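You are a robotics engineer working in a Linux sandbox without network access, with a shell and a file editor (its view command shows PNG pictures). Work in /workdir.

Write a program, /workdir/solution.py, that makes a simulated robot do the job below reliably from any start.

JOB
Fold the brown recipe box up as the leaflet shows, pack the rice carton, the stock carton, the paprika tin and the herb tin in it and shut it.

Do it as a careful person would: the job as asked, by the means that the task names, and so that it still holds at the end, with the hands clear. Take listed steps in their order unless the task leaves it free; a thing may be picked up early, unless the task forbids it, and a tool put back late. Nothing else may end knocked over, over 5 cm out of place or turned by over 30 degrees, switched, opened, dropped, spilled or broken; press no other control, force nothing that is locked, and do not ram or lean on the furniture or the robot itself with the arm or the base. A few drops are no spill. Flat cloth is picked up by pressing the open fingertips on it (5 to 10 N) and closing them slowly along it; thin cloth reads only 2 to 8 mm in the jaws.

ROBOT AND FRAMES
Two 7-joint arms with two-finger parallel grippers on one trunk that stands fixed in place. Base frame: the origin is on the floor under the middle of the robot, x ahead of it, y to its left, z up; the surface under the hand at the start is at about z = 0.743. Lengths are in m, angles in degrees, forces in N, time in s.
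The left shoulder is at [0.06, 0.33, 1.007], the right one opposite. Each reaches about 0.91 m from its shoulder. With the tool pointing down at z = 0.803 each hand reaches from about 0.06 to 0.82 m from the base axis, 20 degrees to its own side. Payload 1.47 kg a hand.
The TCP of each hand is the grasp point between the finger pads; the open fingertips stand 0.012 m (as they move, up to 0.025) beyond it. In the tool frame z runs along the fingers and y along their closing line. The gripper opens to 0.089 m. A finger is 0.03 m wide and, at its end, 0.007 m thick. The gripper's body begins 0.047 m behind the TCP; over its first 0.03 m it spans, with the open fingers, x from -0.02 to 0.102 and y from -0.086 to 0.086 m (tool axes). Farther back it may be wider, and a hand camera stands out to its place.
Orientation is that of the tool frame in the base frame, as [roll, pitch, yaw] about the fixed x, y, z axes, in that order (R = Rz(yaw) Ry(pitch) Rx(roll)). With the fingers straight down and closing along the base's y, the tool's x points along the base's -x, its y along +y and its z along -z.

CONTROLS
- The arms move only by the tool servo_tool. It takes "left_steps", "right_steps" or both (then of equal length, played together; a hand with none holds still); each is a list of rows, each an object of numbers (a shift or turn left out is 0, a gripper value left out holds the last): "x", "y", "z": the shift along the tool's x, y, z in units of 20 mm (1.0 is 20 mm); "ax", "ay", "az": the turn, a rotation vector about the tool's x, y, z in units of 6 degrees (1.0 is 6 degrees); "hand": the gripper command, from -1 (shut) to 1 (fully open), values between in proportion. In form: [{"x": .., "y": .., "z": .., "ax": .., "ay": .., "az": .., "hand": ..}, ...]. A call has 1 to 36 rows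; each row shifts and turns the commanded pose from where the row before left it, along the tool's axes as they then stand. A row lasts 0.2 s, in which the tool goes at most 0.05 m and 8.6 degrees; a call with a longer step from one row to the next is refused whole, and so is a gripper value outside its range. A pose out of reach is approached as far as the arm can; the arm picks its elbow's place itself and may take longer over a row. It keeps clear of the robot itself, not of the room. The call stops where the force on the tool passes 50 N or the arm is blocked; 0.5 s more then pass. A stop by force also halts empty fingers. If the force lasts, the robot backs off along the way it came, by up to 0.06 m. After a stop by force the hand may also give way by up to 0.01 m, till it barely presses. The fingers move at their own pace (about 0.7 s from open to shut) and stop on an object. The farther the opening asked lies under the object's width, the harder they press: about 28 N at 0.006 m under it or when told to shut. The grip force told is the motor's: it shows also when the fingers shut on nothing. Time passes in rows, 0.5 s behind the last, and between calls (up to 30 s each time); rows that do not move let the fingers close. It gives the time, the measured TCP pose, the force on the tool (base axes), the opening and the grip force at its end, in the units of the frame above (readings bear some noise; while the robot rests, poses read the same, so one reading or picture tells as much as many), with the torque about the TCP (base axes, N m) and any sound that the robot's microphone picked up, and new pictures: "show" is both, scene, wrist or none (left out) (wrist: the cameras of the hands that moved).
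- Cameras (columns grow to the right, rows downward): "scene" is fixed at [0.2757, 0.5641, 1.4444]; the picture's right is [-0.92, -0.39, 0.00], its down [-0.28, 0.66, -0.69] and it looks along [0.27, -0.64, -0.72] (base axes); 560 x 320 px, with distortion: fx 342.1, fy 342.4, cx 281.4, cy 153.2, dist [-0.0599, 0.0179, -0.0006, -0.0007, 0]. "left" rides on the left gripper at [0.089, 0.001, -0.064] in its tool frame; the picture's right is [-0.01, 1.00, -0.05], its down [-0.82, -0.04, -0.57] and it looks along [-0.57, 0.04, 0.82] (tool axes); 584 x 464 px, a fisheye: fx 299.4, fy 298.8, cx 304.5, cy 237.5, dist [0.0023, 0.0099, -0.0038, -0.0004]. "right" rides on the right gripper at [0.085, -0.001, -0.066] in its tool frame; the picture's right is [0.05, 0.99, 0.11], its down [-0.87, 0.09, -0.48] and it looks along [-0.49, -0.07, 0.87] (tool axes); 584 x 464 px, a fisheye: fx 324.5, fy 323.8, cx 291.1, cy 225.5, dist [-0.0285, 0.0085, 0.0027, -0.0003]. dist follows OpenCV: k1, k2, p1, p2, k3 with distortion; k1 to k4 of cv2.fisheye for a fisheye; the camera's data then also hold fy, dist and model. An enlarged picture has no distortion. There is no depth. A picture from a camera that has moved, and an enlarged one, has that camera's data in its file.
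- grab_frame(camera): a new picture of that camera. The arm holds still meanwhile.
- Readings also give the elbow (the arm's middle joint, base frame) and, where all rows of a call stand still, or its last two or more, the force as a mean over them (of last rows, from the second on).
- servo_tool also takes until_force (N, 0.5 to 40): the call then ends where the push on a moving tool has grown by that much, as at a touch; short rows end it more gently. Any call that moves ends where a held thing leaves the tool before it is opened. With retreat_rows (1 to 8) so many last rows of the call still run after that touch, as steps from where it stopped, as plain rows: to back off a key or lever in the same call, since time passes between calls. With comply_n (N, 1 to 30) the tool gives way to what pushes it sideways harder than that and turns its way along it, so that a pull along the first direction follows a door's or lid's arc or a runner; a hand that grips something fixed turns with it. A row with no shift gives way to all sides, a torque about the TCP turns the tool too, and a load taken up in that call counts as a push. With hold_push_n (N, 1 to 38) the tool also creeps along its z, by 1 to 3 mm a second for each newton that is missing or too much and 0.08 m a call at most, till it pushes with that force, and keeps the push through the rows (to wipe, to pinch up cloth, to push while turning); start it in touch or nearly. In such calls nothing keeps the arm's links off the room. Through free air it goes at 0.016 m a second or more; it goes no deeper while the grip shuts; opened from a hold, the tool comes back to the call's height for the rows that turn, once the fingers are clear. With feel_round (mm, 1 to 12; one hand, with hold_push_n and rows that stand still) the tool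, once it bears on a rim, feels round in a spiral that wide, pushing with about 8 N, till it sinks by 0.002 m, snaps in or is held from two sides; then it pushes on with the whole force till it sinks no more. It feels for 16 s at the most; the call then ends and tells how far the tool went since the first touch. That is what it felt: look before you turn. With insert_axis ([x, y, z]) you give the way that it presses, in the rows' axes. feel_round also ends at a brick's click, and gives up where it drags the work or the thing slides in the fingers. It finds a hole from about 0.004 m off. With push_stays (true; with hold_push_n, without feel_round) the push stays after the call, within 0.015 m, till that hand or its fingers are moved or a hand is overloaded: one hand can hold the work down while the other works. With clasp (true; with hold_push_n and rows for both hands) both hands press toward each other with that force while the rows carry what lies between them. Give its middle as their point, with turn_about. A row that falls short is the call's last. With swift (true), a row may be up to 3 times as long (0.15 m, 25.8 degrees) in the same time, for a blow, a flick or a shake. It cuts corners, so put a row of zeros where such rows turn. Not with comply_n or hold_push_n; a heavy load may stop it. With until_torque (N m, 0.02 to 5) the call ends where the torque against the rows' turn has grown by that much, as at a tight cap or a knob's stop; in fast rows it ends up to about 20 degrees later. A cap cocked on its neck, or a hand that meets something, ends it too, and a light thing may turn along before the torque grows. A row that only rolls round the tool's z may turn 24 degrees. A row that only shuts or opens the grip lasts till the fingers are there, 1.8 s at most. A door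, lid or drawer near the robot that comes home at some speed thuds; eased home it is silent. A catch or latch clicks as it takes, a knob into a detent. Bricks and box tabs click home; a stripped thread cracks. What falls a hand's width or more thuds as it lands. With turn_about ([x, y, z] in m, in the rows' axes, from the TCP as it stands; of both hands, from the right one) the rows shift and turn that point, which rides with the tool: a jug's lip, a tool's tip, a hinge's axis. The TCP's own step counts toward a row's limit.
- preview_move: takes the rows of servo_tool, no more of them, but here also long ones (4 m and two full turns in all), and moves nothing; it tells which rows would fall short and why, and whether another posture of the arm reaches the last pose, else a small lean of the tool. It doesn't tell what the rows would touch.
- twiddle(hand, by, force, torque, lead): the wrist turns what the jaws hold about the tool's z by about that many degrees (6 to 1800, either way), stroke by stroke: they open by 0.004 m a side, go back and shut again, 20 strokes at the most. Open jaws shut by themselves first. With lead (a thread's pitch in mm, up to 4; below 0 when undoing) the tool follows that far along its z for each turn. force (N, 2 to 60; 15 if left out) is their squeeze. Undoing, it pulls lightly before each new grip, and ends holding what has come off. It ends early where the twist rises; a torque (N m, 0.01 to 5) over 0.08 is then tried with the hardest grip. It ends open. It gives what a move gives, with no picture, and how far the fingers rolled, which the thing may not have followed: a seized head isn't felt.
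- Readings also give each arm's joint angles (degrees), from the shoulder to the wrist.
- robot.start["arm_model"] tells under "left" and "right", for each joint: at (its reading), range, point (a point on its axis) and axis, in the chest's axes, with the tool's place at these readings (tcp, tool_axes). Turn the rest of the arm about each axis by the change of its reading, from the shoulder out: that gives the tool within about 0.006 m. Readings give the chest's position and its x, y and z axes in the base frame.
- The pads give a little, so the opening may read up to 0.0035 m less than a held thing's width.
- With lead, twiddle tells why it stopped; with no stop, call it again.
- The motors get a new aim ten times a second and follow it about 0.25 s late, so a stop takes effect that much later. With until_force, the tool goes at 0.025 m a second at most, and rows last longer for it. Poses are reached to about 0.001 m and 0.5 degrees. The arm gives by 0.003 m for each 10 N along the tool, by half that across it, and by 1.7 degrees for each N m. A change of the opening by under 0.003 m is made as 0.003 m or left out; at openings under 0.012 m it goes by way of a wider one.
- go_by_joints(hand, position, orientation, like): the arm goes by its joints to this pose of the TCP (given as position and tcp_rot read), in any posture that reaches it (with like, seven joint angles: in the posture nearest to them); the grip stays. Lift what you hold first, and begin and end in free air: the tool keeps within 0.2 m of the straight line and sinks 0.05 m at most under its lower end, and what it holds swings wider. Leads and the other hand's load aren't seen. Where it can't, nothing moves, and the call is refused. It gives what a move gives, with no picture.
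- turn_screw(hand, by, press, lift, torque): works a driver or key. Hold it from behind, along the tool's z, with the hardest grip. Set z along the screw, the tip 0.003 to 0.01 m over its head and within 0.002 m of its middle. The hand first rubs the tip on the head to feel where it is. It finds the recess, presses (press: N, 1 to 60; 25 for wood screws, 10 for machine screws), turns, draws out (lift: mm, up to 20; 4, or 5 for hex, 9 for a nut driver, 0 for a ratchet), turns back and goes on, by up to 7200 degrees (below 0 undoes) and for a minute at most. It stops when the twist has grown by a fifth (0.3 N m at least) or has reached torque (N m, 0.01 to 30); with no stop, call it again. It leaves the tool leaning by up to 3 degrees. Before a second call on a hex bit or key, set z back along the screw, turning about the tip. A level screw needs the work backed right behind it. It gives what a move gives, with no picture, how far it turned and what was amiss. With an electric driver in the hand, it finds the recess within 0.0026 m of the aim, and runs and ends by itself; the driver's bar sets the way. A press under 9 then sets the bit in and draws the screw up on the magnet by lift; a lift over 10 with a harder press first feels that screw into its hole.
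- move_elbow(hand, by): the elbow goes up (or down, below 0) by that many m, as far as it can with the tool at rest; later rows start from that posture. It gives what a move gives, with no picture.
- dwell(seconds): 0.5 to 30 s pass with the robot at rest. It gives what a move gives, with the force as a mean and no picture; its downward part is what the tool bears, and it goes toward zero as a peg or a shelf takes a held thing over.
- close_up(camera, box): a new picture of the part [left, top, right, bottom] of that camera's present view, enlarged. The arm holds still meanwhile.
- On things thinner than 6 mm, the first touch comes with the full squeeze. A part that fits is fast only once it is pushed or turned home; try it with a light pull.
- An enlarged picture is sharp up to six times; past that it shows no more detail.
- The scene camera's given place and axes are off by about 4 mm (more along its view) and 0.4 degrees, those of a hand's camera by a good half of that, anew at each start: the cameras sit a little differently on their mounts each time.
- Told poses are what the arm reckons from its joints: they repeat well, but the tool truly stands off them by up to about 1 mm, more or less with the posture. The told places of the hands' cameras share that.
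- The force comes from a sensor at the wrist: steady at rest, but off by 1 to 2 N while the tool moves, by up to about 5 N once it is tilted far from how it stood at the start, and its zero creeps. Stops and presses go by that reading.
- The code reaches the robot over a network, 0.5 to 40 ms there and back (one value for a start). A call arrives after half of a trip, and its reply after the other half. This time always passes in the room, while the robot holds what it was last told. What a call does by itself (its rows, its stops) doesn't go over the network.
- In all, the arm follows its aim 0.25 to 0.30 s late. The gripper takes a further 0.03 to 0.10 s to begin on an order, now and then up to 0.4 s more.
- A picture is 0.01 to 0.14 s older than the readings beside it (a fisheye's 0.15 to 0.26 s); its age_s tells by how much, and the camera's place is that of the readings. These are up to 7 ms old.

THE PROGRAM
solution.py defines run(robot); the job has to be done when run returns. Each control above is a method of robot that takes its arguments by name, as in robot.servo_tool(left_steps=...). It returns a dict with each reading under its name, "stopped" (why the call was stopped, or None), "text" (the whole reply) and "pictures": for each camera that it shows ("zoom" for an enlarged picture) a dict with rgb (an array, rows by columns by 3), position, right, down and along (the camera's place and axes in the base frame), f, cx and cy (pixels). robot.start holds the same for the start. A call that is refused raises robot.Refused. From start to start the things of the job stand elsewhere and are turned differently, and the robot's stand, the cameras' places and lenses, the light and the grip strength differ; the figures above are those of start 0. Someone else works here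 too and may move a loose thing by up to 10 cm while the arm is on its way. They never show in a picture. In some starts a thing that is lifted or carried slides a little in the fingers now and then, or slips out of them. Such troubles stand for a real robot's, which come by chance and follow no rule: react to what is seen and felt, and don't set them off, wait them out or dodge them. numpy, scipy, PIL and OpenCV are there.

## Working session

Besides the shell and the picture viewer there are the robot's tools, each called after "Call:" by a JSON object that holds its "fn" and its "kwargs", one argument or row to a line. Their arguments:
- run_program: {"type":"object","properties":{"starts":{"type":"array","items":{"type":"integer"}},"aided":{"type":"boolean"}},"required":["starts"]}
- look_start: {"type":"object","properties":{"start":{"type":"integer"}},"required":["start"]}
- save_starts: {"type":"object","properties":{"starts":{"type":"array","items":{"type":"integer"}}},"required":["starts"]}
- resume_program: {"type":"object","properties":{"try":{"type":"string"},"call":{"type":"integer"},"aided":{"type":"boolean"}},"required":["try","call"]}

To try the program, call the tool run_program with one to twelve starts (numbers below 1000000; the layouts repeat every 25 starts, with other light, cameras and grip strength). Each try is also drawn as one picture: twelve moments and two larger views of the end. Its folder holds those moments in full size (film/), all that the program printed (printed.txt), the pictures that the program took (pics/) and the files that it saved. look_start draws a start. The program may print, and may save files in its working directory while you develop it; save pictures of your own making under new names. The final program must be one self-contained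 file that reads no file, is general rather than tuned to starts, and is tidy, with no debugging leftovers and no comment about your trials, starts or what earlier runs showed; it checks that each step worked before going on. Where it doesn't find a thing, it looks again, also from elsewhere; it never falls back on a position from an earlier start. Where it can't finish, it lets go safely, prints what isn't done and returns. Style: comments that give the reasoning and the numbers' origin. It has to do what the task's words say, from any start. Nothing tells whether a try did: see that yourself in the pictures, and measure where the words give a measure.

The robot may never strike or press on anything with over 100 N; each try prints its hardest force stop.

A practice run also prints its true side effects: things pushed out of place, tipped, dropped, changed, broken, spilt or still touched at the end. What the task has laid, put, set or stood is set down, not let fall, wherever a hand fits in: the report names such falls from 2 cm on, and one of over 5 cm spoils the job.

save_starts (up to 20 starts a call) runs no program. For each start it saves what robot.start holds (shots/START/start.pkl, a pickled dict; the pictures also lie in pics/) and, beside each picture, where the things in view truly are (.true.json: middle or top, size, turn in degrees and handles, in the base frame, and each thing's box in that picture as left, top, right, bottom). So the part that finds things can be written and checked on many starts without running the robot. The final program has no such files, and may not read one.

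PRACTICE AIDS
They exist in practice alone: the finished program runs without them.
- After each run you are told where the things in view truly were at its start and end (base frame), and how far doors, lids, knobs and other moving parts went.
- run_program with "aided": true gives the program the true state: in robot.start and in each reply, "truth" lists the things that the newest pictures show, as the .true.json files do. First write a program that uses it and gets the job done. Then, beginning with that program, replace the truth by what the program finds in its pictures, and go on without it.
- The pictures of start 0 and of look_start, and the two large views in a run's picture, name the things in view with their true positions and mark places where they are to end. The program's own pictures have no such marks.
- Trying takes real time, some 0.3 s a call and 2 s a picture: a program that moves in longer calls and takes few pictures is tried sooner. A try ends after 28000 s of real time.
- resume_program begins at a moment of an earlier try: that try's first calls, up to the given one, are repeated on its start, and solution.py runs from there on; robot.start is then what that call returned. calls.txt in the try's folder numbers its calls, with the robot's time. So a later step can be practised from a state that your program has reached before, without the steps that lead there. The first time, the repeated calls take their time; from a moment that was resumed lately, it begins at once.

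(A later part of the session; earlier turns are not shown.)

```bash
cd /workdir && cat src/f_fold.py
```

```text
# ---------------------------------------------------------------- laying the blank out

# Card cannot be lifted off a table. Its front wall is slid this far over the edge, which
# leaves the floor 20 mm and more inside it.
OVERHANG = 0.038
# The pinching and holding hands have most room and reach with the box this far ahead.
WORK_X = 0.48


def work_places(bench):
    """The blank square to the table's edge and overhanging it, and the place for the later folds."""
    box, table = bench.box, bench.table
    ahead = vec(cos(table.heading), sin(table.heading), 0)
    x = (table.front + box.width / 2 + box.height - OVERHANG) / ahead[0]
    leftward = np.cross(UP, ahead)
    off_middle = (table.depth(vec(x, 0), slice(2, 3)) - table.depth(vec(x, 0), slice(1, 2))) / 2
    at_edge = vec(x, 0, bench.level) + leftward * np.clip(off_middle, -0.04, 0.04)
    return box.moved(at_edge, table.heading), box.moved(at_edge + ahead * max(0.0, WORK_X - x), table.heading)


def on_the_way(bench, goal, share):
    """The blank part of the way to a goal. It turns about the middle of its whole outline, and
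    gives way toward the robot where it would touch the leaflet."""
    box = bench.box
    middle = vec(0, box.width / 2, 0)
    heading = box.heading + share * wrap(goal.heading - box.heading)
    place = (1 - share) * (box.origin + box.axes @ middle) + share * (goal.origin + goal.axes @ middle)
    origin = place - turn(UP, heading - 90) @ middle
    room = bench.table.depth(np.vstack(box.moved(origin, heading).outlines()), slice(3, 4)).min()
    return box.moved(origin + vec(*bench.table.edges[3][0], 0) * max(0.0, 0.01 * sin(180 * share) - room), heading)


def clear_the_way(bench):
    """Sets aside the goods that the blank would sweep, or that lie where a hand comes in low:
    up to 9 cm beyond the side flaps' ends."""
    at_edge, later = work_places(bench)
    outlines = sum((on_the_way(bench, at_edge, share).outlines() for share in np.linspace(0, 1, 30)), [])
    length, width, height = later.size
    outlines.append(np.array([box.at(hand, length / 2 + out, back, 0) for box in (at_edge, later) for hand in HANDS
                              for out, back in ((2 * height + 0.08, -0.11), (2 * height + 0.08, 0.01),
                                                (2 * height + 0.01, width / 2 + 0.045), (0, width / 2 + 0.045))]))
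    for name, item in list(bench.items.items()):
        if (footprint(outlines, 0.004) & footprint([item.outline()])).any():
            set_aside(bench, name, footprint(outlines, 0.012))


def slide(bench, goal):
    """Two fingertips press on the blank, left and right of its middle, and carry it along:
    rubber grips card better than the table does."""
    arms, box = bench.arms, bench.box
    angle = wrap(goal.heading - box.heading)
    middle = box.at("left", 0, 0.02, 0)
    pair = box.moved(middle, -angle / 2)
    bench.go({hand: pair.pose(hand, pair.at(hand, 0.118, 0, CARD + 0.004), spin=35) for hand in HANDS}, 0.05)
    for hand in HANDS:
        bench.press_down(hand, 14, 0.015)
    # The arms and the rubber give, so the card lags by some millimetres.
    shift = goal.at("left", 0, 0.02, 0) - middle
    shift += unit(shift + 1e-9) * min(0.004, np.linalg.norm(shift))
    angle += np.clip(angle, -1.5, 1.5)
    shares = sweep(0, 1, min(0.2, 0.012 / (np.linalg.norm(shift) + 0.002 * abs(angle))))
    arms.play({hand: [arms.aim[hand].turned(middle, UP, share * angle).moved(share * shift) for share in shares]
               for hand in HANDS})
    arms.play({hand: [arms.aim[hand].moved(UP * 0.02)] for hand in HANDS})
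    bench.box = goal


def look_down(bench):
    """Finds the flat blank, whichever way it is turned."""
    x, y, _ = bench.box.at("left", 0, 0.04, 0)
    bench.go({hand: bench.overhead(hand, x - 0.07, 0.15 - SIDE[hand] * y, 20).moved(-UP * 0.08) for hand in HANDS})
    return bench.locate(HANDS)


def lay_out(bench):
    clear_the_way(bench)
    goal = work_places(bench)[0]
    for _ in range(10):
        box = look_down(bench)
        angle, (across, ahead, _) = abs(wrap(goal.heading - box.heading)), (box.origin - goal.origin) @ goal.axes
        if angle < 1.5 and abs(across) < 0.01 and abs(ahead) < 0.004:
            return
        # The two hands keep clear of each other over a turn of 50 degrees.
        slide(bench, on_the_way(bench, goal, 1 / np.ceil(angle / 50 + 1e-6)))
    raise Trouble("the flat box does not slide to the table's edge")


# ---------------------------------------------------------------- front and back walls

# A crease keeps about half of the angle that it is bent to, and a tenth more after 20 s of
# holding. The flat ears stop the front and back walls at 135 degrees, so these stay near 73.
SET_TIME = 22
LEAST_WALL = 67


def raise_back_wall(bench, hand):
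    """A press on the overhanging front wall tips the blank up like a seesaw. The hand goes under
    the lid's wing, the other holds the floor down, and lid and back wall swing over together."""
    arms, box, other = bench.arms, bench.box, OTHER[hand]
    length, width, height = box.size
    radius, outside = height + 0.6 * width, box.way(hand, 0.06, 0, 0)

    def under(angle):
        # Nearly level fingers, 40 mm in from the wing's end: the wing's own crease is weak.
        tip = box.at(hand, length / 2 - 0.051 + 0.85 * height, width / 2 + radius * cos(angle), radius * sin(angle))
        # The wrist trails toward the robot while the wing is far away.
        trail = np.interp(angle, (28, 75), (16, 0))
        pose = box.pose(hand, tip, (72 * cos(trail), -72 * sin(trail)), 100 + trail)
        return pose.backed(box.way(hand, 0, -sin(angle), cos(angle)))

    if box.folds.get("back", 0) < 40:
        overhang = -bench.table.depth(box.at(other, 0.03, -width / 2 - height, 0), slice(1))
        bench.go({other: bench.hover(other, 0.03, -width / 2 - height + 0.009 - FINGER_WIDTH / 2, (0, 0), 0),
                  hand: under(28).moved(outside)}, 0.07)
        # The finger overlaps the card by 9 mm and turns that lever by 30 degrees.
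        arms.shift(other, -UP * (0.006 + (overhang - 0.009) * 0.58), step=0.003)
        if arms.force(other)[2] < 0.8:
            return
        arms.move(hand, under(28))
        arms.shift(other, UP * 0.034, step=0.005)
    else:
        bench.go({hand: under(28).moved(outside)})
        arms.move(hand, under(28))
    # The holding hand leans back, out of the lid's way, and comes down on the still tilted floor.
    bench.go({other: bench.hover(other, 0.03, -0.034, (0, -46), 25, 0.025)}, 0.05)
    arms.shift(other, -UP * 0.024, step=0.008)
    bench.press_down(other, 32, 0.025)
    arms.move(hand, *[under(angle) for angle in sweep(28, 138, 7)])
    arms.wait(SET_TIME)
    arms.move(hand, *[under(angle) for angle in sweep(138, 62, 8)], under(62).moved(outside))
    box.folds["back"] = 74


def raise_front_wall(bench, extra, hand="right"):
    """The narrow side of the leaning fingers is a ramp under the overhanging edge, and carries
    the wall up and over. The other hand holds the floor right behind, so the box does not turn."""
    arms, box, other = bench.arms, bench.box, OTHER[hand]
    _, width, height = box.size

    def below(angle):
        radius = np.interp(angle, (60, 110), (height, height - 0.012))
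        beyond = np.interp(angle, (0, 60, 110), (0.030, 0.016, 0.0))
        pose = box.pose(hand, box.at(hand, 0.024, -width / 2 - radius * cos(angle) - CARD / 2 * sin(angle),
                                     CARD / 2 + radius * sin(angle) - CARD / 2 * cos(angle)), (0, -28), 180)
        return pose.moved(pose.axes @ vec(-FINGER_WIDTH / 2, 0, beyond))

    first, away = max(0.0, box.folds.get("front", 0) - 10), -box.axes[:, 1]
    bench.go({other: bench.hover(other, 0.015, 0.015, (25, 0), 270), hand: below(first).moved(away * 0.02)})
    bench.press_down(other, 30, 0.02)
    arms.move(hand, below(first), step=0.005)
    over = [below(angle).moved(-away * extra * angle / 132) for angle in sweep(first, 132, 8)]
    arms.move(hand, *over)
    arms.wait(SET_TIME)
    arms.move(hand, *over[:-5:-1], over[-4].moved(away * 0.055), step=0.01)
    box.folds["front"] = 72


def raise_walls(bench):
    for attempt in range(3):
        if bench.box.folds.get("back", 0) < LEAST_WALL:
            raise_back_wall(bench, "left" if bench.box.heading > 0 else "right")
            bench.look(folds=("back", "lid"))
    for attempt in range(3):
        if bench.box.folds.get("front", 0) < LEAST_WALL <= bench.box.folds["back"]:
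            raise_front_wall(bench, 0.003 + 0.005 * attempt)
            bench.look(folds=WALLS)
    if min(bench.box.folds.get(wall, 0) for wall in ("front", "back")) < LEAST_WALL - 4:
        raise Trouble("the front and back walls do not stay up")


# ---------------------------------------------------------------- the ears

def hold_front_wall(bench, hand):
    """Pinches the front wall, which sets it upright, takes the box to its place and holds it down."""
    arms, box, goal = bench.arms, bench.box, work_places(bench)[1]

    def pinch(box):
        return box.pose(hand, box.at(hand, box.length / 2 - 0.06, -box.width / 2, box.height - 0.03), spin=270)

    bench.go({hand: pinch(box).moved(box.way(hand, 0, -0.01, 0)).opened(0.05)})
    arms.move(hand, pinch(box).opened(0.02), pinch(box))
    arms.wait(0.4)
    if not 0.0015 < arms.measured(hand).opening < 0.008:
        raise Trouble("the front wall is not between the fingers")
    arms.move(hand, pinch(goal), step=0.01)
    bench.press_down(hand, 10, 0.012)
    bench.box = goal


def let_go(bench, hand):
    """Takes the weight off a pinch before opening it, so that the hand does not lurch down."""
    arms = bench.arms
    arms.shift(hand, UP * np.clip(arms.measured(hand).p[2] - arms.aim[hand].p[2], 0, 0.008))
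    arms.move(hand, arms.aim[hand].opened(0.045))


def fold_ear(bench, hand, wall, top, seconds):
    """Shut fingers, leaning outward over the flat side flap, push an ear round and into the box."""
    arms, box = bench.arms, bench.box
    end, tilt = (1, box.folds["back"] - 2) if wall == "back" else (-1, 90)
    up, inward = box.way(hand, 0, end * cos(tilt), sin(tilt)), box.way(hand, 0, -end * sin(tilt), cos(tilt))
    out = box.way(hand, 1, 0, 0)
    crease = box.at(hand, box.length / 2 - 0.0035, end * box.width / 2, CARD / 2) + 0.5 * box.height * up

    def behind(angle):
        tip = crease + (box.width / 2 - 0.0215) * (out * cos(angle) + inward * sin(angle))
        pose = box.pose(hand, tip, (52, -12) if wall == "back" else (48, 0), 90)
        return pose.backed(inward * cos(angle) - out * sin(angle), CARD / 2)

    bench.go({hand: behind(-20).moved(out * 0.05)}, 0.05)
    arms.move(hand, *[behind(angle) for angle in sweep(-35, top, 15)])
    arms.wait(seconds)
    arms.move(hand, *[behind(angle) for angle in sweep(top, 50, 20)], behind(50).moved(out * 0.05))
    box.folds[f"{hand} {wall} ear"] = 87


def fold_ears(bench):
    """The front ears can be bent far enough to stay square at once. The back ones meet the floor
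    sooner, because their wall leans, and are held for a while instead."""
    for hand in ("right", "left"):
        leaning = bench.box.folds["front"]
        hold_front_wall(bench, OTHER[hand])
        bench.box.folds["front"] = 90
        bench.look([hand])
        fold_ear(bench, hand, "front", 162, 1)
        fold_ear(bench, hand, "back", 148, 15)
        let_go(bench, OTHER[hand])
        bench.box.folds["front"] = leaning
        bench.look(folds=WALLS)


# ---------------------------------------------------------------- the side walls

# The microphone sticks out 57 mm behind the fingers. To keep it off the lid and its wings, a
# hand leans forward by this much, or works this far in front of the back wall.
OFF_LID = (0, -8)
BEFORE_LID = 0.088


def nudge_back_wall(bench, hand):
    """Folding the ears has pushed the back wall over; it is pulled forward again by an ear."""
    box = bench.box

    def on_ear(angle, opening):
        tip = box.at(hand, box.length / 2 - 0.002, box.width / 2 - 0.06 * cos(50 - angle), 0.06 * sin(50 - angle) - 0.018)
        return box.pose(hand, tip, OFF_LID, opening=opening)

    bench.go({hand: on_ear(0, 0.03)})
    bench.arms.move(hand, on_ear(0, 0.0))
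    bench.arms.move(hand, *[on_ear(angle, 0.0) for angle in (7, 14, 21, 15, 9)], step=0.004)
    bench.arms.move(hand, on_ear(9, 0.03))


def clamp_ears(bench, hand):
    """One pinch takes the raised ends of both ears of a side. Pushing them down pulls both walls
    upright, by a degree for each 1.1 mm. The side wall only rolls in between walls that are just
    short of upright, so the pinch is taken as high as is needed for 86 degrees and ends on the floor."""
    arms, box = bench.arms, bench.box
    angles = box.folds["front"], box.folds["back"]
    drop = (box.width / 2 - 0.005) * np.radians(min(85 - np.mean(angles), 87 - max(angles)))

    def on_ears(height, opening):
        return box.pose(hand, box.at(hand, box.length / 2 - 0.0035, 0, CARD + height), OFF_LID, 0, opening).backed(-UP)

    bench.go({hand: on_ears(drop, 0.036)})
    arms.move(hand, on_ears(drop, 0.0))
    if not 0.0015 < arms.measured(hand).opening < 0.008:
        raise Trouble("the ears are not between the fingers")
    arms.move(hand, on_ears(-0.009, 0.0), step=0.003)
    box.folds.update(front=85, back=85)


def beneath_side(box, hand, angle):
    """Shut fingers behind the side flap as it stands up; they come upright as it does."""
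    leaning = np.clip((88 - angle) / 45, 0, 1)
    radius = box.height + 0.007 + np.interp(angle, (20, 60), (box.height - 0.013, 0.45 * box.height))
    tip = box.at(hand, box.length / 2 + radius * cos(angle) + FINGER_END * (1 - leaning),
                 (0.0235 - box.width / 2) * leaning + (box.width / 2 - BEFORE_LID) * (1 - leaning),
                 CARD / 2 + radius * sin(angle))
    pose = box.pose(hand, tip, (48 * leaning, 0), 90 * leaning)
    return pose.backed(box.way(hand, -sin(angle), 0, cos(angle)), CARD / 2)


def on_inner_wall(box, hand, angle, distance):
    """A point of the inner wall's back as it rolls over; the 7 mm top strip takes most of the
    first 90 degrees."""
    out, top = box.way(hand, 1, 0, 0), min(0.85 * angle, 90)
    return (box.at(hand, box.length / 2, box.width / 2 - BEFORE_LID, CARD / 2 + box.height)
            + 0.007 * (UP * cos(top) - out * sin(top)) + distance * (UP * cos(angle) - out * sin(angle))
            + CARD / 2 * (out * cos(angle) + UP * sin(angle)))


def stand_side_up(bench, hand):
    """The other hand lifts the box by what it holds, this one goes under the side flap, and the
    box is set down again. Shut fingers raise the flap and bend it over the ears. False if the
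    box slid in the fingers or the flap was missed."""
    arms, box, other = bench.arms, bench.box, OTHER[hand]
    out, low, upright_zero = box.way(hand, 1, 0, 0), beneath_side(box, hand, 14), arms.zero[hand]
    bench.go({hand: low.moved(out * 0.035 + UP * 0.02)})
    level = arms.measured(other).opened(0.0)
    tilted = level.turned(box.at(other, box.length / 2, 0, 0), box.axes[:, 1], SIDE[other] * 4)
    arms.move(other, tilted.moved(UP * 0.02), step=0.005)
    arms.move(hand, low.moved(out * 0.025), low)
    arms.move(other, level, until_force=4)
    if arms.measured(other).p[2] > level.p[2] + 0.004 or arms.measured(other).opening < 0.0015:
        arms.shift(hand, out * 0.035)
        return False
    bench.press_down(other, 10, 0.012)
    arms.zero[hand] = upright_zero
    arms.move(hand, *[beneath_side(box, hand, angle) for angle in sweep(14, 90, 6)],
              *[box.pose(hand, on_inner_wall(box, hand, angle, np.interp(angle, (40, 80), (0.47 * box.height, 0.042)))
                         + out * FINGER_END * np.interp(angle, (20, 45), (2, 1))) for angle in sweep(0, 80, 8)])
    # The bent flap pushes back with about 2 N.
    return np.linalg.norm(arms.force(hand)) > 0.9


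def roll_side_in(bench, hand):
    """The fingers open astride the wall: the inner pad swings the inner wall down, and the outer
    one closes in once it is below the wall's top."""
    arms, box = bench.arms, bench.box
    out, hinge = box.way(hand, 1, 0, 0), box.at(hand, box.length / 2, 0, 0)

    def astride(angle):
        pad = on_inner_wall(box, hand, angle, np.interp(angle, (80, 115, 150), (0.036, 0.039, box.height - 0.0085)))
        pad = pad + UP * FINGER_END * max(0, cos(angle))
        opening = (hinge - pad) @ out + CARD / 2 + np.interp(angle, (105, 125), (0.013, 0.0))
        return box.pose(hand, pad + out * opening / 2, opening=opening)

    arms.move(hand, astride(80), step=0.004)
    for first, last in ((80, 105), (105, 160)):
        arms.move(hand, *[astride(angle) for angle in sweep(first, last, 6)])
        if np.linalg.norm(arms.force(hand)) > 15:
            raise Trouble(f"the {hand} inner wall jams")
    # The tabs scrape along the floor over the last 20 degrees; a lift of 6 mm eases them.
    arms.move(hand, *[astride(angle).moved(UP * 0.0003 * (angle - 160)) for angle in sweep(160, 180, 4)])
    arms.move(hand, arms.aim[hand].opened(0.0))
    for _ in range(15):
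        # Three layers of card, and the wall stays hooked.
        if arms.measured(hand).opening < 0.0105:
            break
        arms.shift(hand, UP * np.clip(arms.force(hand)[2] / 2500, -0.002, 0.002))
        arms.wait(0.6)
    if not 0.0075 < arms.measured(hand).opening < 0.0115:
        raise Trouble(f"the {hand} inner wall does not close on its ears")
    bench.press_down(hand, 8, 0.02)
    box.folds.update({f"{hand} {panel}": 90 for panel in ("outer", "top", "inner", "front ear", "back ear")})


def seat_tabs(bench, hand):
    """Presses on the inner wall's top, harder and harder, until its two tabs click into the floor."""
    arms, box = bench.arms, bench.box
    bench.go({hand: box.pose(hand, box.at(hand, box.length / 2 - 0.007, box.width / 2 - BEFORE_LID + 0.008,
                                          box.height + 0.012))}, 0.09)
    before = arms.heard.count("click")
    for newtons in (25, 33, 40):
        bench.press_down(hand, newtons, 0.024)
        if arms.heard.count("click") >= before + 2:
            break
    sunk = arms.measured(hand).tip[2] - bench.level < box.height + CARD
    arms.shift(hand, UP * 0.04)
    if not sunk:
        raise Trouble(f"the tabs of the {hand} side wall are not in their slots")


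def hold_side_wall(bench, hand):
    box = bench.box
    pinch = box.pose(hand, box.at(hand, box.length / 2 - 0.0035, box.width / 2 - BEFORE_LID, 0.025))
    bench.go({hand: pinch.opened(0.04)})
    bench.arms.move(hand, pinch)
    bench.press_down(hand, 8, 0.012)


def fold_sides(bench):
    """For the right wall the box is held by its left ears, for the left wall by the right wall."""
    nudge_back_wall(bench, "left")
    for hand, hold in (("right", clamp_ears), ("left", hold_side_wall)):
        for attempt in range(5):
            if attempt or hand == "right":
                bench.look(folds=WALLS)
                hold(bench, OTHER[hand])
            bench.look([hand], spin=270 if hand == "right" or attempt else 0)
            if stand_side_up(bench, hand):
                break
            let_go(bench, OTHER[hand])
        else:
            raise Trouble(f"the {hand} side flap does not come up")
        roll_side_in(bench, hand)
        let_go(bench, "left")
    seat_tabs(bench, "left")
    let_go(bench, "right")
    seat_tabs(bench, "right")
    bench.look(folds=WALLS)


# ---------------------------------------------------------------- the lid

WINGS = ("left wing", "right wing")


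def fold_wing(bench, hand, top):
    """The other hand pinches the tuck flap from above, which steadies the lid and holds the box
    down. This one, nearly level, pushes the wing round and squeezes it against the lid."""
    arms, box, other = bench.arms, bench.box, OTHER[hand]
    length, width, height = box.size
    forward, out = box.way(hand, 0, -1, 0), box.way(hand, 1, 0, 0)
    back = width / 2 + height * cos(box.folds["back"])
    crease = box.at(hand, length / 2 - 0.0112, back, height + 0.6 * width)

    def at(angle, astride=True):
        pad = (crease + 0.66 * height * (out * cos(angle) + forward * sin(angle))
               + CARD / 2 * (out * sin(angle) - forward * cos(angle))
               - forward * FINGER_END * np.interp(angle, (50, 90), (1, 0)))
        opening = astride * ((pad - crease) @ forward + CARD / 2 + np.interp(angle, (100, 125), (0.012, 0.0)))
        pose = box.pose(hand, pad - forward * opening / 2, (78, 0), 90, opening)
        return pose.moved(-pose.axes[:, 0] * FINGER_WIDTH / 2)

    pinch = box.pose(other, box.at(hand, 0.02, back, 1.9 * height + width - 0.028), (25, 0), 90)
    around = pinch.moved(-forward * 0.008).opened(0.06)
    bench.go({hand: at(-35, False).moved(out * 0.04), other: around}, 2 * height + width + 0.025)
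    arms.move(other, around.opened(0.012), pinch)
    if arms.measured(other).opening < 0.0015:
        raise Trouble("the tuck flap is not between the fingers")
    bench.press_down(other, 14, 0.014)
    arms.move(hand, *[at(angle, False) for angle in sweep(-45, 85, 10)])
    arms.move(hand, at(85), step=0.005)
    arms.move(hand, *[at(angle) for angle in sweep(85, top, 8)])
    arms.wait(0.6)
    arms.move(hand, *[at(angle) for angle in sweep(top, 60, 10)], at(60).moved(out * 0.06))
    arms.press(other, -UP, 1, 0.012, 0.008)
    arms.move(other, pinch.opened(0.012), around)
    arms.move(other, around.moved(UP * 0.06), around.moved(UP * 0.06 - out * 0.12 + forward * 0.12))
    box.folds[hand + " wing"] = 93


def fold_wings(bench):
    for hand in ("right", "left"):
        bench.look(folds=WALLS + WINGS)
        fold_wing(bench, hand, 171)


def shut_lid(bench):
    """The hand pulls the lid down by its tuck flap, and the wings slide in. With the box held at
    the hinge, it bends the tuck down over the front wall and carries its tip up and over that
    wall, as the lid rises. Then the other hand presses the lid home."""
    arms, box = bench.arms, bench.look(folds=WALLS + WINGS)
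    hand, other = HANDS if box.origin[1] > 0 else HANDS[::-1]
    length, width, height = box.size
    lid, tuck = width - CARD, 0.9 * height

    def from_hinge(forward, up):
        return box.at(hand, 0, width / 2 - forward, CARD / 2 + height + up)

    def finger(forward, up, lean=0):
        return box.pose(hand, from_hinge(forward + FINGER_WIDTH / 2, up), (0, -lean))

    def on_tuck(rise):
        # The top of the upright lid is only within reach of a hand that leans toward the robot.
        radius = lid + tuck - 0.018
        return finger(radius * cos(rise) - FINGER_WIDTH * np.interp(rise, (0, 25), (0.5, 1)),
                      radius * sin(rise) + CARD / 2, np.interp(rise, (60, 95), (0, 18)))

    def holder(forward, up):
        return box.pose(other, from_hinge(forward - FINGER_WIDTH / 2, up), (45, 0), 180).backed(-UP)

    def on_lid(rise):
        return holder(0.065 * cos(rise), 0.065 * sin(rise) - 0.001)

    on_wall = box.pose(other, box.at(other, length / 2 + 0.002, 0, height + 0.004), (45, 0), 180, 0.012)
    bench.go({other: on_wall.moved(box.way(other, 0.1, 0, 0.03)), hand: on_tuck(101).moved(box.way(hand, 0.15, -0.15, 0))})
    arms.move(other, on_wall, step=0.02)
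    arms.tare(other)
    bench.press_down(other, 12, 0.015)
    arms.move(hand, on_tuck(101).moved(box.way(hand, 0.15, 0, 0)), *[on_tuck(rise) for rise in sweep(106, 48, 5)])
    if np.linalg.norm(arms.force(hand)) > 3.2:
        raise Trouble("a wing of the lid has landed on a side wall")
    arms.move(hand, *[on_tuck(rise) for rise in sweep(48, 4, 4)])
    arms.move(other, on_wall.moved(UP * 0.02), holder(0.009, 0.02), holder(0.009, 0.006))
    arms.tare(other)
    bench.press_down(other, 12, 0.015)
    down = arms.aim[other]
    arms.move(hand, finger(lid + 0.7 * tuck + 0.005, 0.002), finger(lid + 0.7 * tuck, -0.74 * tuck), step=0.005)
    arms.play({hand: [finger(lid + 0.47 * tuck, -0.42 * tuck), finger(width + 0.016, 0.005), finger(width - 0.011, 0.005)],
               other: [down.moved(UP * rise) for rise in (0.0015, 0.0035, 0.004)]}, step=0.005)
    arms.move(other, on_lid(28), on_lid(21), step=0.006)
    arms.play({hand: [finger(width + 0.015, 0.005)], other: [on_lid(8)]}, step=0.004)
    arms.move(other, on_lid(-2), step=0.004)
    bench.press_down(other, 15, 0.01)
    arms.wait(SET_TIME)
    arms.shift(other, UP * 0.02, step=0.003)
    box.folds.update(front=90, back=90, lid=90, tuck=90)
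    if bench.look(folds=("lid",)).folds["lid"] < 85:
        raise Trouble("the lid does not stay down")
```

```bash
cd /workdir && cat src/e_goods.py
```

```text
# ---------------------------------------------------------------- moving the goods

# Goods are carried just high enough to pass over the others, which are about 30 mm high.
LIFT = 0.042


def reach_left(hand, pose):
    """How much farther the arm could stretch. By the arm's model the wrist joint lies 0.247 m
    behind the TCP and 0.076 m off the tool's axis, and comes 0.637 m from the shoulder."""
    wrist = pose.p - 0.247 * pose.axes[:, 2] - vec(0.06, -SIDE[hand] * 0.33, 1.007)
    along = wrist @ pose.axes[:, 2]
    return 0.637 - np.hypot(along, np.linalg.norm(wrist - along * pose.axes[:, 2]) - 0.076)


def lid_room(box, pose):
    """Seen from above, the gap between the upright lid with its wings and the hand's camera,
    body and microphone, which are taken as discs of 30 mm radius along the tool's x."""
    if "back" not in box.folds:
        return np.inf
    across, back, _ = ((pose.p - 0.09 * pose.axes[:, 2] + np.outer((0.09, 0.03, -0.03), pose.axes[:, 0])
                        - box.origin) @ box.axes).T
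    return np.hypot(np.maximum(np.abs(across) - box.length / 2 - 0.7 * box.height, 0), back - box.width / 2).min() - 0.03


def around_lid(bench, hand, goal, z):
    """A route at a height: straight if that clears the lid, else out to a lane beside the box,
    where the hand has room to turn, along it and in again."""
    route, box = bench.arms.route, bench.box
    if min(lid_room(box, pose) for pose in route(hand, goal, z)) > 0.015:
        return route(hand, goal, z)
    out, lane = box.way(hand, 1, 0, 0), box.at(hand, box.length / 2 + box.height + 0.115, 0, 0)
    first, last = (pose.moved(out * max(0.0, (lane - pose.tip) @ out) + UP * max(0.0, z - pose.tip[2]))
                   for pose in (bench.arms.aim[hand], goal))
    return route(hand, first, z) + route(hand, last, z, first) + route(hand, goal, z, last)


def travel(bench, hand, goal):
    bench.arms.move(hand, *around_lid(bench, hand, goal, bench.level + 0.09))
    bench.arms.settle(hand)


def waiting(bench, hand):
    """The pose in which a hand is clear of all that the other does with the goods."""
    return Pose((0.4, -SIDE[hand] * 0.33, bench.level + 0.22), hand_axes(hand, (0, 0), 45), 0.0)


def overlap(a, b):
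    """The area (square m) that two convex outlines share."""
    return cv2.intersectConvexConvex(*(cv2.convexHull(np.float32(outline[:, :2])) for outline in (a, b)))[0]


class Grasp:
    """How a hand holds an item: across its width, with the fingertips a depth below its top and
    a shift behind its middle, and leaning backward (against the item's heading)."""

    def __init__(self, hand, depth, lean=0.0, shift=0.0):
        self.hand, self.depth, self.lean, self.shift = hand, depth, lean, shift

    def spin(self, item):
        return (-SIDE[self.hand] * item.heading + 45) % 360 - 45

    def pose(self, item, opening):
        """The TCP is the same for every opening, so opening and shutting do not drag the item."""
        ahead = vec(cos(item.heading), sin(item.heading), 0)
        axes = hand_axes(self.hand, -self.lean * ahead, self.spin(item))
        low = max(item.size[2] - self.depth, 0.005 + FINGER_WIDTH / 2 * abs(sin(self.lean)))
        return Pose(item.foot + UP * low - self.shift * ahead - axes[:, 2] * tip_reach(item.size[1]), axes, opening)

    def possible(self, bench, item):
        """In reach and clear of the lid. The last joint turns 175 degrees either way from where
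        the camera faces away from the shoulder; 20 of them are left for the elbow's wandering."""
        inward = np.degrees(np.arctan2(0.33 + SIDE[self.hand] * item.foot[1], item.foot[0] - 0.06))
        pose = self.pose(item, 0.0)
        return (abs(self.spin(item) + inward - 180) < 155 and reach_left(self.hand, pose) > 0.012
                and lid_room(bench.box, pose) > 0.01)

    def facing(self, bench, item):
        """The item with that of its equal headings which needs least turning and leaves room
        for the fingers. None if there is no such heading."""
        things = [other.outline() for other in bench.items.values() if other.name != item.name]
        things += bench.box.outlines()[:1]
        headings = np.arange(0, 360, 15) if item.round else item.heading + np.array([0, 180])
        options = [option for option in (item.moved(item.foot, heading) for heading in headings)
                   if self.possible(bench, option) and not any(overlap(with_fingers(option)[1], thing) for thing in things)]
        return min(options, key=lambda option: abs(self.spin(option) - 45), default=None)


def nearer_hand(bench, item):
    return "right" if (item.foot - bench.box.origin * ("back" in bench.box.folds))[1] < 0 else "left"


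def pick(bench, name, grasp):
    """Takes an item, after a last look from right above it. False if it has been moved or was
    not caught; bench.items then holds what is known of its place."""
    arms, hand, item = bench.arms, grasp.hand, grasp.facing(bench, bench.items[name])
    wide = min(OPEN, item.size[1] + 0.02)
    travel(bench, hand, grasp.pose(item, wide).moved(UP * 0.07))
    views = bench.views([hand])
    seen = fit_item(views, item, 0.001) or search_item(views, name, bench.level)
    if not seen:
        travel(bench, hand, waiting(bench, hand))
    bench.items[name] = seen or bench.search(name)
    if not seen or np.linalg.norm(seen.foot - item.foot) > 0.02:
        return False
    item = seen.moved(seen.foot, item.heading + (0 if item.round else wrap(seen.heading - item.heading, 180)))
    if not grasp.possible(bench, item):
        return False
    around = grasp.pose(item, wide)
    arms.move(hand, around.moved(UP * 0.045), around.moved(UP * (grasp.depth + 0.008)), step=0.012)
    if not arms.move(hand, around, until_force=6):
        # 5 mm under the width is a firm hold short of the full squeeze.
        arms.move(hand, around.opened(item.size[1] - 0.005))
        if holding(arms, hand):
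            bench.items[name] = item
            return True
        arms.move(hand, around)
    arms.shift(hand, UP * 0.06)
    return False


def holding(arms, hand):
    return arms.reply[hand + "_grasp_force"] > 5 and arms.measured(hand).opening > arms.aim[hand].opening + 0.0008


def carry(bench, grasp, goal, path):
    """Carries the held item along a path, lowers it until it bears on its support and lets go.
    False if it slipped out, or if something is in the way and it was put back."""
    arms, hand, item = bench.arms, grasp.hand, bench.items[goal.name]
    taken, shut = arms.aim[hand], arms.aim[hand].opening
    arms.carrying = True
    try:
        arms.move(hand, *path, step=0.025)
        arms.settle(hand)
    except Trouble:
        if holding(arms, hand):
            raise
    arrived = False
    if holding(arms, hand):
        down = grasp.pose(goal, shut)
        arms.move(hand, down.moved(-UP * 0.004), until_force=3)
        arrived = holding(arms, hand) and arms.measured(hand).p[2] < down.p[2] + 0.016
        if holding(arms, hand) and not arrived:
            arms.move(hand, *path[::-1], step=0.025)
            arms.move(hand, taken.moved(-UP * 0.004), until_force=3)
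    arms.carrying = False
    arms.move(hand, arms.aim[hand].opened(item.size[1] + 0.005))
    arms.shift(hand, UP * 0.03, step=0.008)
    bench.items[goal.name] = goal if arrived else item
    return arrived


def with_fingers(item):
    """Outlines of an item and of the room that the opened fingers need beside it."""
    fingers = Item("fingers", item.foot, item.heading, (FINGER_WIDTH, item.size[1] + 0.046, 0.0))
    return [item.outline(), fingers.outline()]


def free_spot(bench, grasp, item, taboo):
    """The nearest place for an item that is clear of the taboo cells, the table's edges and the
    other goods. One that an upright hand does not reach counts as far, for it has to be fetched."""
    others = [other for other in bench.items.values() if other.name != item.name]
    for_item = taboo | (bench.table.depth(MAP) < 0.012) | footprint(sum(map(with_fingers, others), []), 0.01)
    for_fingers = footprint([other.outline() for other in others], 0.01)
    middle, best = MAP[len(MAP) // 2, MAP.shape[1] // 2], (np.inf, None)
    for heading in bench.table.heading + np.arange(0, 360, 45):
        body, fingers = with_fingers(item.moved((*middle, bench.level), heading))
        clash = sum(cv2.filter2D(np.float32(cells_used), -1, np.float32(footprint([outline])))
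                    for cells_used, outline in ((for_item, body), (for_fingers, fingers)))
        spots = MAP[::2, ::2][clash[::2, ::2] < 0.5]
        distances = np.linalg.norm(spots - item.foot[:2], axis=1)
        for index in np.argsort(distances):
            goal = item.moved((*spots[index], bench.level), heading)
            cost = distances[index] + abs(grasp.spin(goal) - 45) / 9000
            if cost > best[0]:
                break
            if grasp.possible(bench, goal):
                cost += reach_left(grasp.hand, Grasp(grasp.hand, grasp.depth).pose(goal, 0.0)) < 0.018
                best = min(best, (cost, goal), key=lambda option: option[0])
    return best[1]


def parking(bench, name, taboo):
    """The most upright grasp that takes an item to a free spot, and that spot; leaning toward
    the robot adds reach. If the item is hemmed in, a neighbour goes first."""
    loose = [item for item in bench.items.values() if item.name not in bench.packed]
    for item in sorted(loose, key=lambda other: np.linalg.norm(other.foot - bench.items[name].foot)):
        for lean in (0, 12, -12, 24, -24, 36, -36, 48, -48):
            grasp = Grasp(nearer_hand(bench, item), 0.02, lean)
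            goal = grasp.facing(bench, item) and free_spot(bench, grasp, item, taboo)
            if goal:
                return grasp, goal
    raise Trouble(f"no hand can get the {name} to a free spot")


def set_aside(bench, name, taboo):
    for _ in range(6):
        grasp, goal = parking(bench, name, taboo)
        travel(bench, OTHER[grasp.hand], waiting(bench, OTHER[grasp.hand]))
        if pick(bench, goal.name, grasp):
            start = bench.arms.aim[grasp.hand]
            path = around_lid(bench, grasp.hand, grasp.pose(goal, start.opening).moved(UP * 0.02), start.tip[2] + LIFT)
            if carry(bench, grasp, goal, path) and goal.name == name:
                return
    raise Trouble(f"the {name} could not be moved aside")


def shove(bench, hand, name, to_left):
    """Pushes a packed item sideways along the floor with the flat of the shut fingers."""
    arms, item = bench.arms, bench.items[name]
    way = -bench.box.axes[:, 0] * np.sign(to_left)
    # The rib on the finger's back begins 9 mm up, so 15 mm below the top it is the rib that pushes.
    behind = item.foot + UP * (item.size[2] - 0.015) - way * (item.size[1] / 2 + finger_thickness(0.0))
    touching = bench.box.pose(hand, behind, (0, -12) if item.round else (0, 0))
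    ready = touching.moved(-way * 0.004)
    arms.move(hand, ready.moved(UP * 0.03))
    if not arms.move(hand, ready, until_force=5):
        arms.move(hand, touching.moved(way * abs(to_left)), ready.moved(way * abs(to_left)), step=0.004)
        bench.items[name] = item.moved(item.foot + way * abs(to_left), item.heading)
    arms.shift(hand, UP * 0.03)


def berth(bench, name):
    """Where an item is set down in the box, how far it is then pushed to the left, and the depth
    of the grasp. The stock goes along one side wall, the tins beside it against the front and
    the back, the rice along the other side. Fingers need more room than the goods, so the first
    three are set down with room to spare and then pushed up close. The rice comes last: one
    finger goes between the tins. 13 mm stay free at the sides and 7 mm in front for the lid's flaps."""
    box, item = bench.box, bench.items[name]
    stock, rice = bench.items["stock carton"], bench.items["rice carton"]
    side, wall = nearer_hand(bench, stock), box.length / 2 - 0.0085
    tin = max(other.size[1] for other in bench.items.values() if other.round)

    def finger_room(goods, depth):
        return finger_thickness(box.height - goods.size[2] + depth) + 0.004

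    spare = 2 * wall - 0.013 - stock.size[1] - tin - rice.size[1] - 0.004
    rice_depth = next((d for d in (0.018, 0.016, 0.014, 0.012) if finger_room(rice, d) < spare - 0.003), 0.010)
    gap = max(0.0, spare - finger_room(rice, rice_depth)) / 4
    if item is rice:
        depth, back = rice_depth, 0.002
        first = last = -wall + finger_room(rice, depth) + gap + rice.size[1] / 2
    elif item is stock:
        depth, back = 0.013, 0.002
        last = wall - 0.013 - gap - stock.size[1] / 2
        first = min(last, wall - finger_room(stock, depth) - 0.004 - stock.size[1] / 2)
    else:
        depth, room = 0.015, (box.width - item.size[1] - CARD) / 2
        back = 0.007 - room if any(bench.items[other].round for other in bench.packed) else room - 0.004
        last = wall - 0.013 - 2 * gap - stock.size[1] - 0.001 - tin / 2
        first = min(last, last + gap - 0.018)
    return item.moved(box.at(side, first, back, CARD), box.heading), SIDE[side] * (first - last), depth


def pack_item(bench, name):
    for _ in range(8):
        hand = nearer_hand(bench, bench.items[name])
        travel(bench, OTHER[hand], waiting(bench, OTHER[hand]))
        # The microphone sticks out 57 mm toward the upright lid: tins are held leaning away from it.
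        grasp = Grasp(hand, berth(bench, name)[2], *((10, 0.005) if bench.items[name].round else ()))
        if not grasp.facing(bench, bench.items[name]):
            set_aside(bench, name, footprint(bench.box.outlines(), 0.07))
        elif pick(bench, name, grasp):
            goal, to_left, _ = berth(bench, name)
            start = bench.arms.aim[hand]
            over = grasp.pose(goal, start.opening).moved(UP * (bench.box.height + 0.012))
            beside = over.turned(over.p, UP, -SIDE[hand] * 25).moved(
                bench.box.at(hand, bench.box.length / 2 + 0.07, -0.025, CARD) - goal.foot)
            low = start.tip[2] + LIFT
            path = around_lid(bench, hand, beside.moved(UP * (low - beside.tip[2])), low) + [beside, over]
            if carry(bench, grasp, goal, path):
                bench.packed.append(name)
                if abs(to_left) > 0.002:
                    shove(bench, hand, name, to_left)
                bench.look([hand], spin=0)
                for other in bench.packed:
                    fit_item(bench.latest, bench.items[other], 0.001)
                return
    raise Trouble(f"the {name} could not be packed")


def pack(bench):
    for name in ("stock carton", "paprika tin", "herb tin", "rice carton"):
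        pack_item(bench, name)
```

```bash
cd /workdir && cat lg.sh lp.py dv.py dev/w.py; ls runs/048_start108 | head -30
```

```text
#!/bin/bash
# lg.sh run [from [to]] : compact dev log
sed -e 's/array(//g; s/\])/]/g; s/np.float64//g; s/  */ /g; s/\[ /[/g; s/ \]/]/g' runs/$1/dev.txt | awk -v a=${2:-0} -v b=${3:-9999} '{n=substr($1,2)+0; if(n>=a&&n<=b)print}' | cut -c1-${W:-230}
"""lp.py run a b [hands]: tips in the box frame (u right, v back, up), opening, force"""
import pickle,sys,glob,rep,numpy as np
S=rep.load('a_base','b_box'); np.set_printoptions(precision=1,suppress=True,linewidth=250)
def log(run):
    f=open(f'/workdir/runs/{run}/log.pkl','rb'); L=[]
    while 1:
        try: L.append(pickle.load(f))
        except EOFError: return L
def box(run,n):
    k=max(k for k in (int(x.split('_')[-1][:-4]) for x in glob.glob(f'/workdir/runs/{run}/state_*')) if k<=n)
    b=pickle.load(open(f'/workdir/runs/{run}/state_{k}.pkl','rb'))[0]['box']; return S.Box(b['origin'],b['heading'],b['size'],b['folds'])
if __name__=='__main__':
    run,a,b=sys.argv[1],int(sys.argv[2]),int(sys.argv[3]); H=[h for h in S.HANDS if len(sys.argv)<5 or h[0] in sys.argv[4]]; B=box(run,b); print(np.array(B.size)*1000,B.origin*1000,round(B.heading,1))
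    c=lambda v,f='%.0f':' '.join(f%x for x in v)
    for n,k,kw,r in log(run):
        if a<=n<=b and 'left_position' in r:
            s=f"{n} {r['time_s']:.0f}s {len(kw.get('left_steps',()))}r"
            for h in H:
                p=S.Pose(r[h+'_position'],S.Rotation.from_euler('xyz',r[h+'_tcp_rot'],degrees=True).as_matrix(),r[h+'_width'])
                s+=f" |{h[0].upper()} {c((p.tip-B.origin)@B.axes*1000,'%.1f')} w{p.opening*1000:.1f} g{r[h+'_grasp_force']:.0f} F {c(np.array(r[h+'_force'])@B.axes,'%.1f')}"
                if len(sys.argv)>4 and 'j' in sys.argv[4]: s+=' J '+c(r[h+'_joint angles'])
            print(s,r.get('heard',''),(r['stopped'] or '')[:40])
"""dv.py first last [try call [pre]] -> dev solution.py"""
import sys,glob,py_compile
a=sys.argv[1:]; s=''.join(open(f).read() for f in sorted(glob.glob('src/*.py')))+open('dev/w.py').read()
st=open(f'runs/{a[2]}/state_{a[3]}.pkl','rb').read() if len(a)>2 else None
s+=f'FIRST,LAST,N0,PRE,STATE={a[0]},{a[1]},{a[3] if st else 0},{a[4] if len(a)>4 else None!r},{st!r}\n'
open('solution.py','w').write(s); py_compile.compile('solution.py',doraise=True)


# ---- dev wrapper: logs to dev.txt, makes no calls of its own
import pickle, time, traceback
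np.set_printoptions(precision=1, suppress=True, linewidth=250)
def say(*a):
    with open('dev.txt','a') as o: print(f'[{LOG.n} {LOG.t:.0f}s]',*a,file=o)
class Log:
    def __init__(s,r): s.r=r; s.n=N0; s.start=r.start; s.Refused=r.Refused; s.t=0; s.T={}; s.fresh={}
    def __getattr__(s,k):
        f=getattr(s.r,k)
        def g(*a,**kw):
            s.n+=1; r=f(*a,**kw); s.t=r.get('time_s',s.t)
            if k!='grab_frame': s.fresh={}
            for t in (r.get('truth') or []) if r.get('pictures') else []: s.T[t['name']]=s.fresh[t['name']]=t
            with open('log.pkl','ab') as o: pickle.dump((s.n,k,kw,{x:v for x,v in r.items() if x!='pictures'}),o)
            if k=='servo_tool':
                ex=[l for l in r['text'].split('\n') if l and not l.startswith(('time','left_','right_','chest','left joints','right joints')) and 'as was asked' not in l]
                if ex: say('   #',str(ex)[:200])
            return r
        return g
def short(n): return n.replace('brown recipe box ','').replace('wall top','top').replace(' wall','').replace(' flap','')
def compare(b,tag):
    T=LOG.fresh; t=T.get('brown recipe box'); F={short(k):v['now'] for k,v in T.items() if 'now' in v}
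    ab=lambda k:''.join(w[0] for w in k.split()) if ' ' in k else k
    say(tag,'at',b.origin[:2]*1000,'%.1f'%b.heading,'err',t and ((b.origin-t['centre'])[:2]*1000,round(wrap(b.heading-t['yaw']-90),1),t['tilt']),
        ' '.join(f'{ab(k)}={v:.0f}'+(f'({b.folds[k]-v:+.0f})' if k in b.folds else '') for k,v in sorted(F.items()) if abs(v)>1.5))
def hook(owner,name,after=None,save=False):
    f=owner[name] if isinstance(owner,dict) else getattr(owner,name)
    def g(*a,**k):
        if not after: say('>',name,*[x for x in a[1:] if isinstance(x,(str,int,float))])
        if save:
            b=a[0]; st={x:v for x,v in vars(b).items() if x not in('robot','arms','latest')},{x:v for x,v in vars(b.arms).items() if x not in('robot','reply')}
            with contextlib.suppress(Exception): pickle.dump(flat(st),open(f'state_{LOG.n}.pkl','wb'))
        r=f(*a,**k)
        try: after and after(r,*a,**k)
        except Exception as e: say('hook',repr(e))
        return r
    g.__name__=name
    owner.__setitem__(name,g) if isinstance(owner,dict) else setattr(owner,name,g)
def flat(x):
    if type(x) in(list,tuple): return type(x)(map(flat,x))
    if type(x) is dict: return {k:flat(v) for k,v in x.items()}
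    if type(x).__name__ in('Pose','Box','Item','Table','Camera','Grasp'): return {'__c':type(x).__name__,**flat(vars(x))}
    return x
def unflat(x):
    if type(x) in(list,tuple): return type(x)(map(unflat,x))
    if type(x) is dict:
        d={k:unflat(v) for k,v in x.items()}
        if '__c' not in d: return d
        c=globals()[d.pop('__c')]; o=c.__new__(c); vars(o).update(d); return o
    return x
def item_seen(r,views,item,*a,**k):
    t=LOG.fresh.get(item.name) or LOG.T.get(item.name)
    say('  item',item.name,r and (r.foot[:2]*1000,r.size*1000),'err',r and t and ((r.foot-t['centre'])[:2]*1000,0 if r.round else round(wrap(r.heading-t['yaw']-90,180)),(r.size-np.array(t['size'])[[1,0,2]])*1000))
_run=run
def run(robot):
    global LOG,STEPS
    LOG=Log(robot); G=globals()
    hook(G,'fit_box',lambda r,*a,**k:compare(r[0],'  fit %d %.2f'%(len(a[0]),r[1])))
    hook(G,'fit_item',item_seen)
    for n in HOOKS.split():
        if n in G: hook(G,n,save=True)
    STEPS=tuple((n,G.get(f.__name__,f)) for n,f in STEPS)[FIRST:LAST+1]
    if STATE:
        init=Bench.__init__
        def again(s,r):
            init(s,r); a,b=unflat(pickle.loads(STATE)); vars(s).update(a); vars(s.arms).update(b)
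        Bench.__init__=again
    if PRE: STEPS=(('pre',lambda bench:exec(PRE,G,{'bench':bench})),)+STEPS
    try: _run(LOG)
    except Exception: print(traceback.format_exc()[-700:])
    LOG.grab_frame(camera='scene'); say('end',{short(k):round(v['now']) for k,v in LOG.fresh.items() if 'now' in v})
HOOKS='lay_out raise_walls fold_ears fold_sides pack fold_wings slide raise_back_wall raise_front_wall hold_front_wall fold_ear nudge_back_wall clamp_ears stand_side_up roll_side_in seat_tabs pack_item pick carry shove set_aside fold_wing shut_lid'
calls.txt
dev.txt
film
film.png
log.pkl
pics
printed.txt
solution.py
state_103.pkl
state_110.pkl
state_115.pkl
state_126.pkl
state_134.pkl
state_138.pkl
state_149.pkl
state_159.pkl
state_165.pkl
state_173.pkl
state_18.pkl
state_185.pkl
state_19.pkl
state_191.pkl
state_200.pkl
state_208.pkl
state_221.pkl
state_223.pkl
state_229.pkl
state_235.pkl
state_24.pkl
state_241.pkl
```

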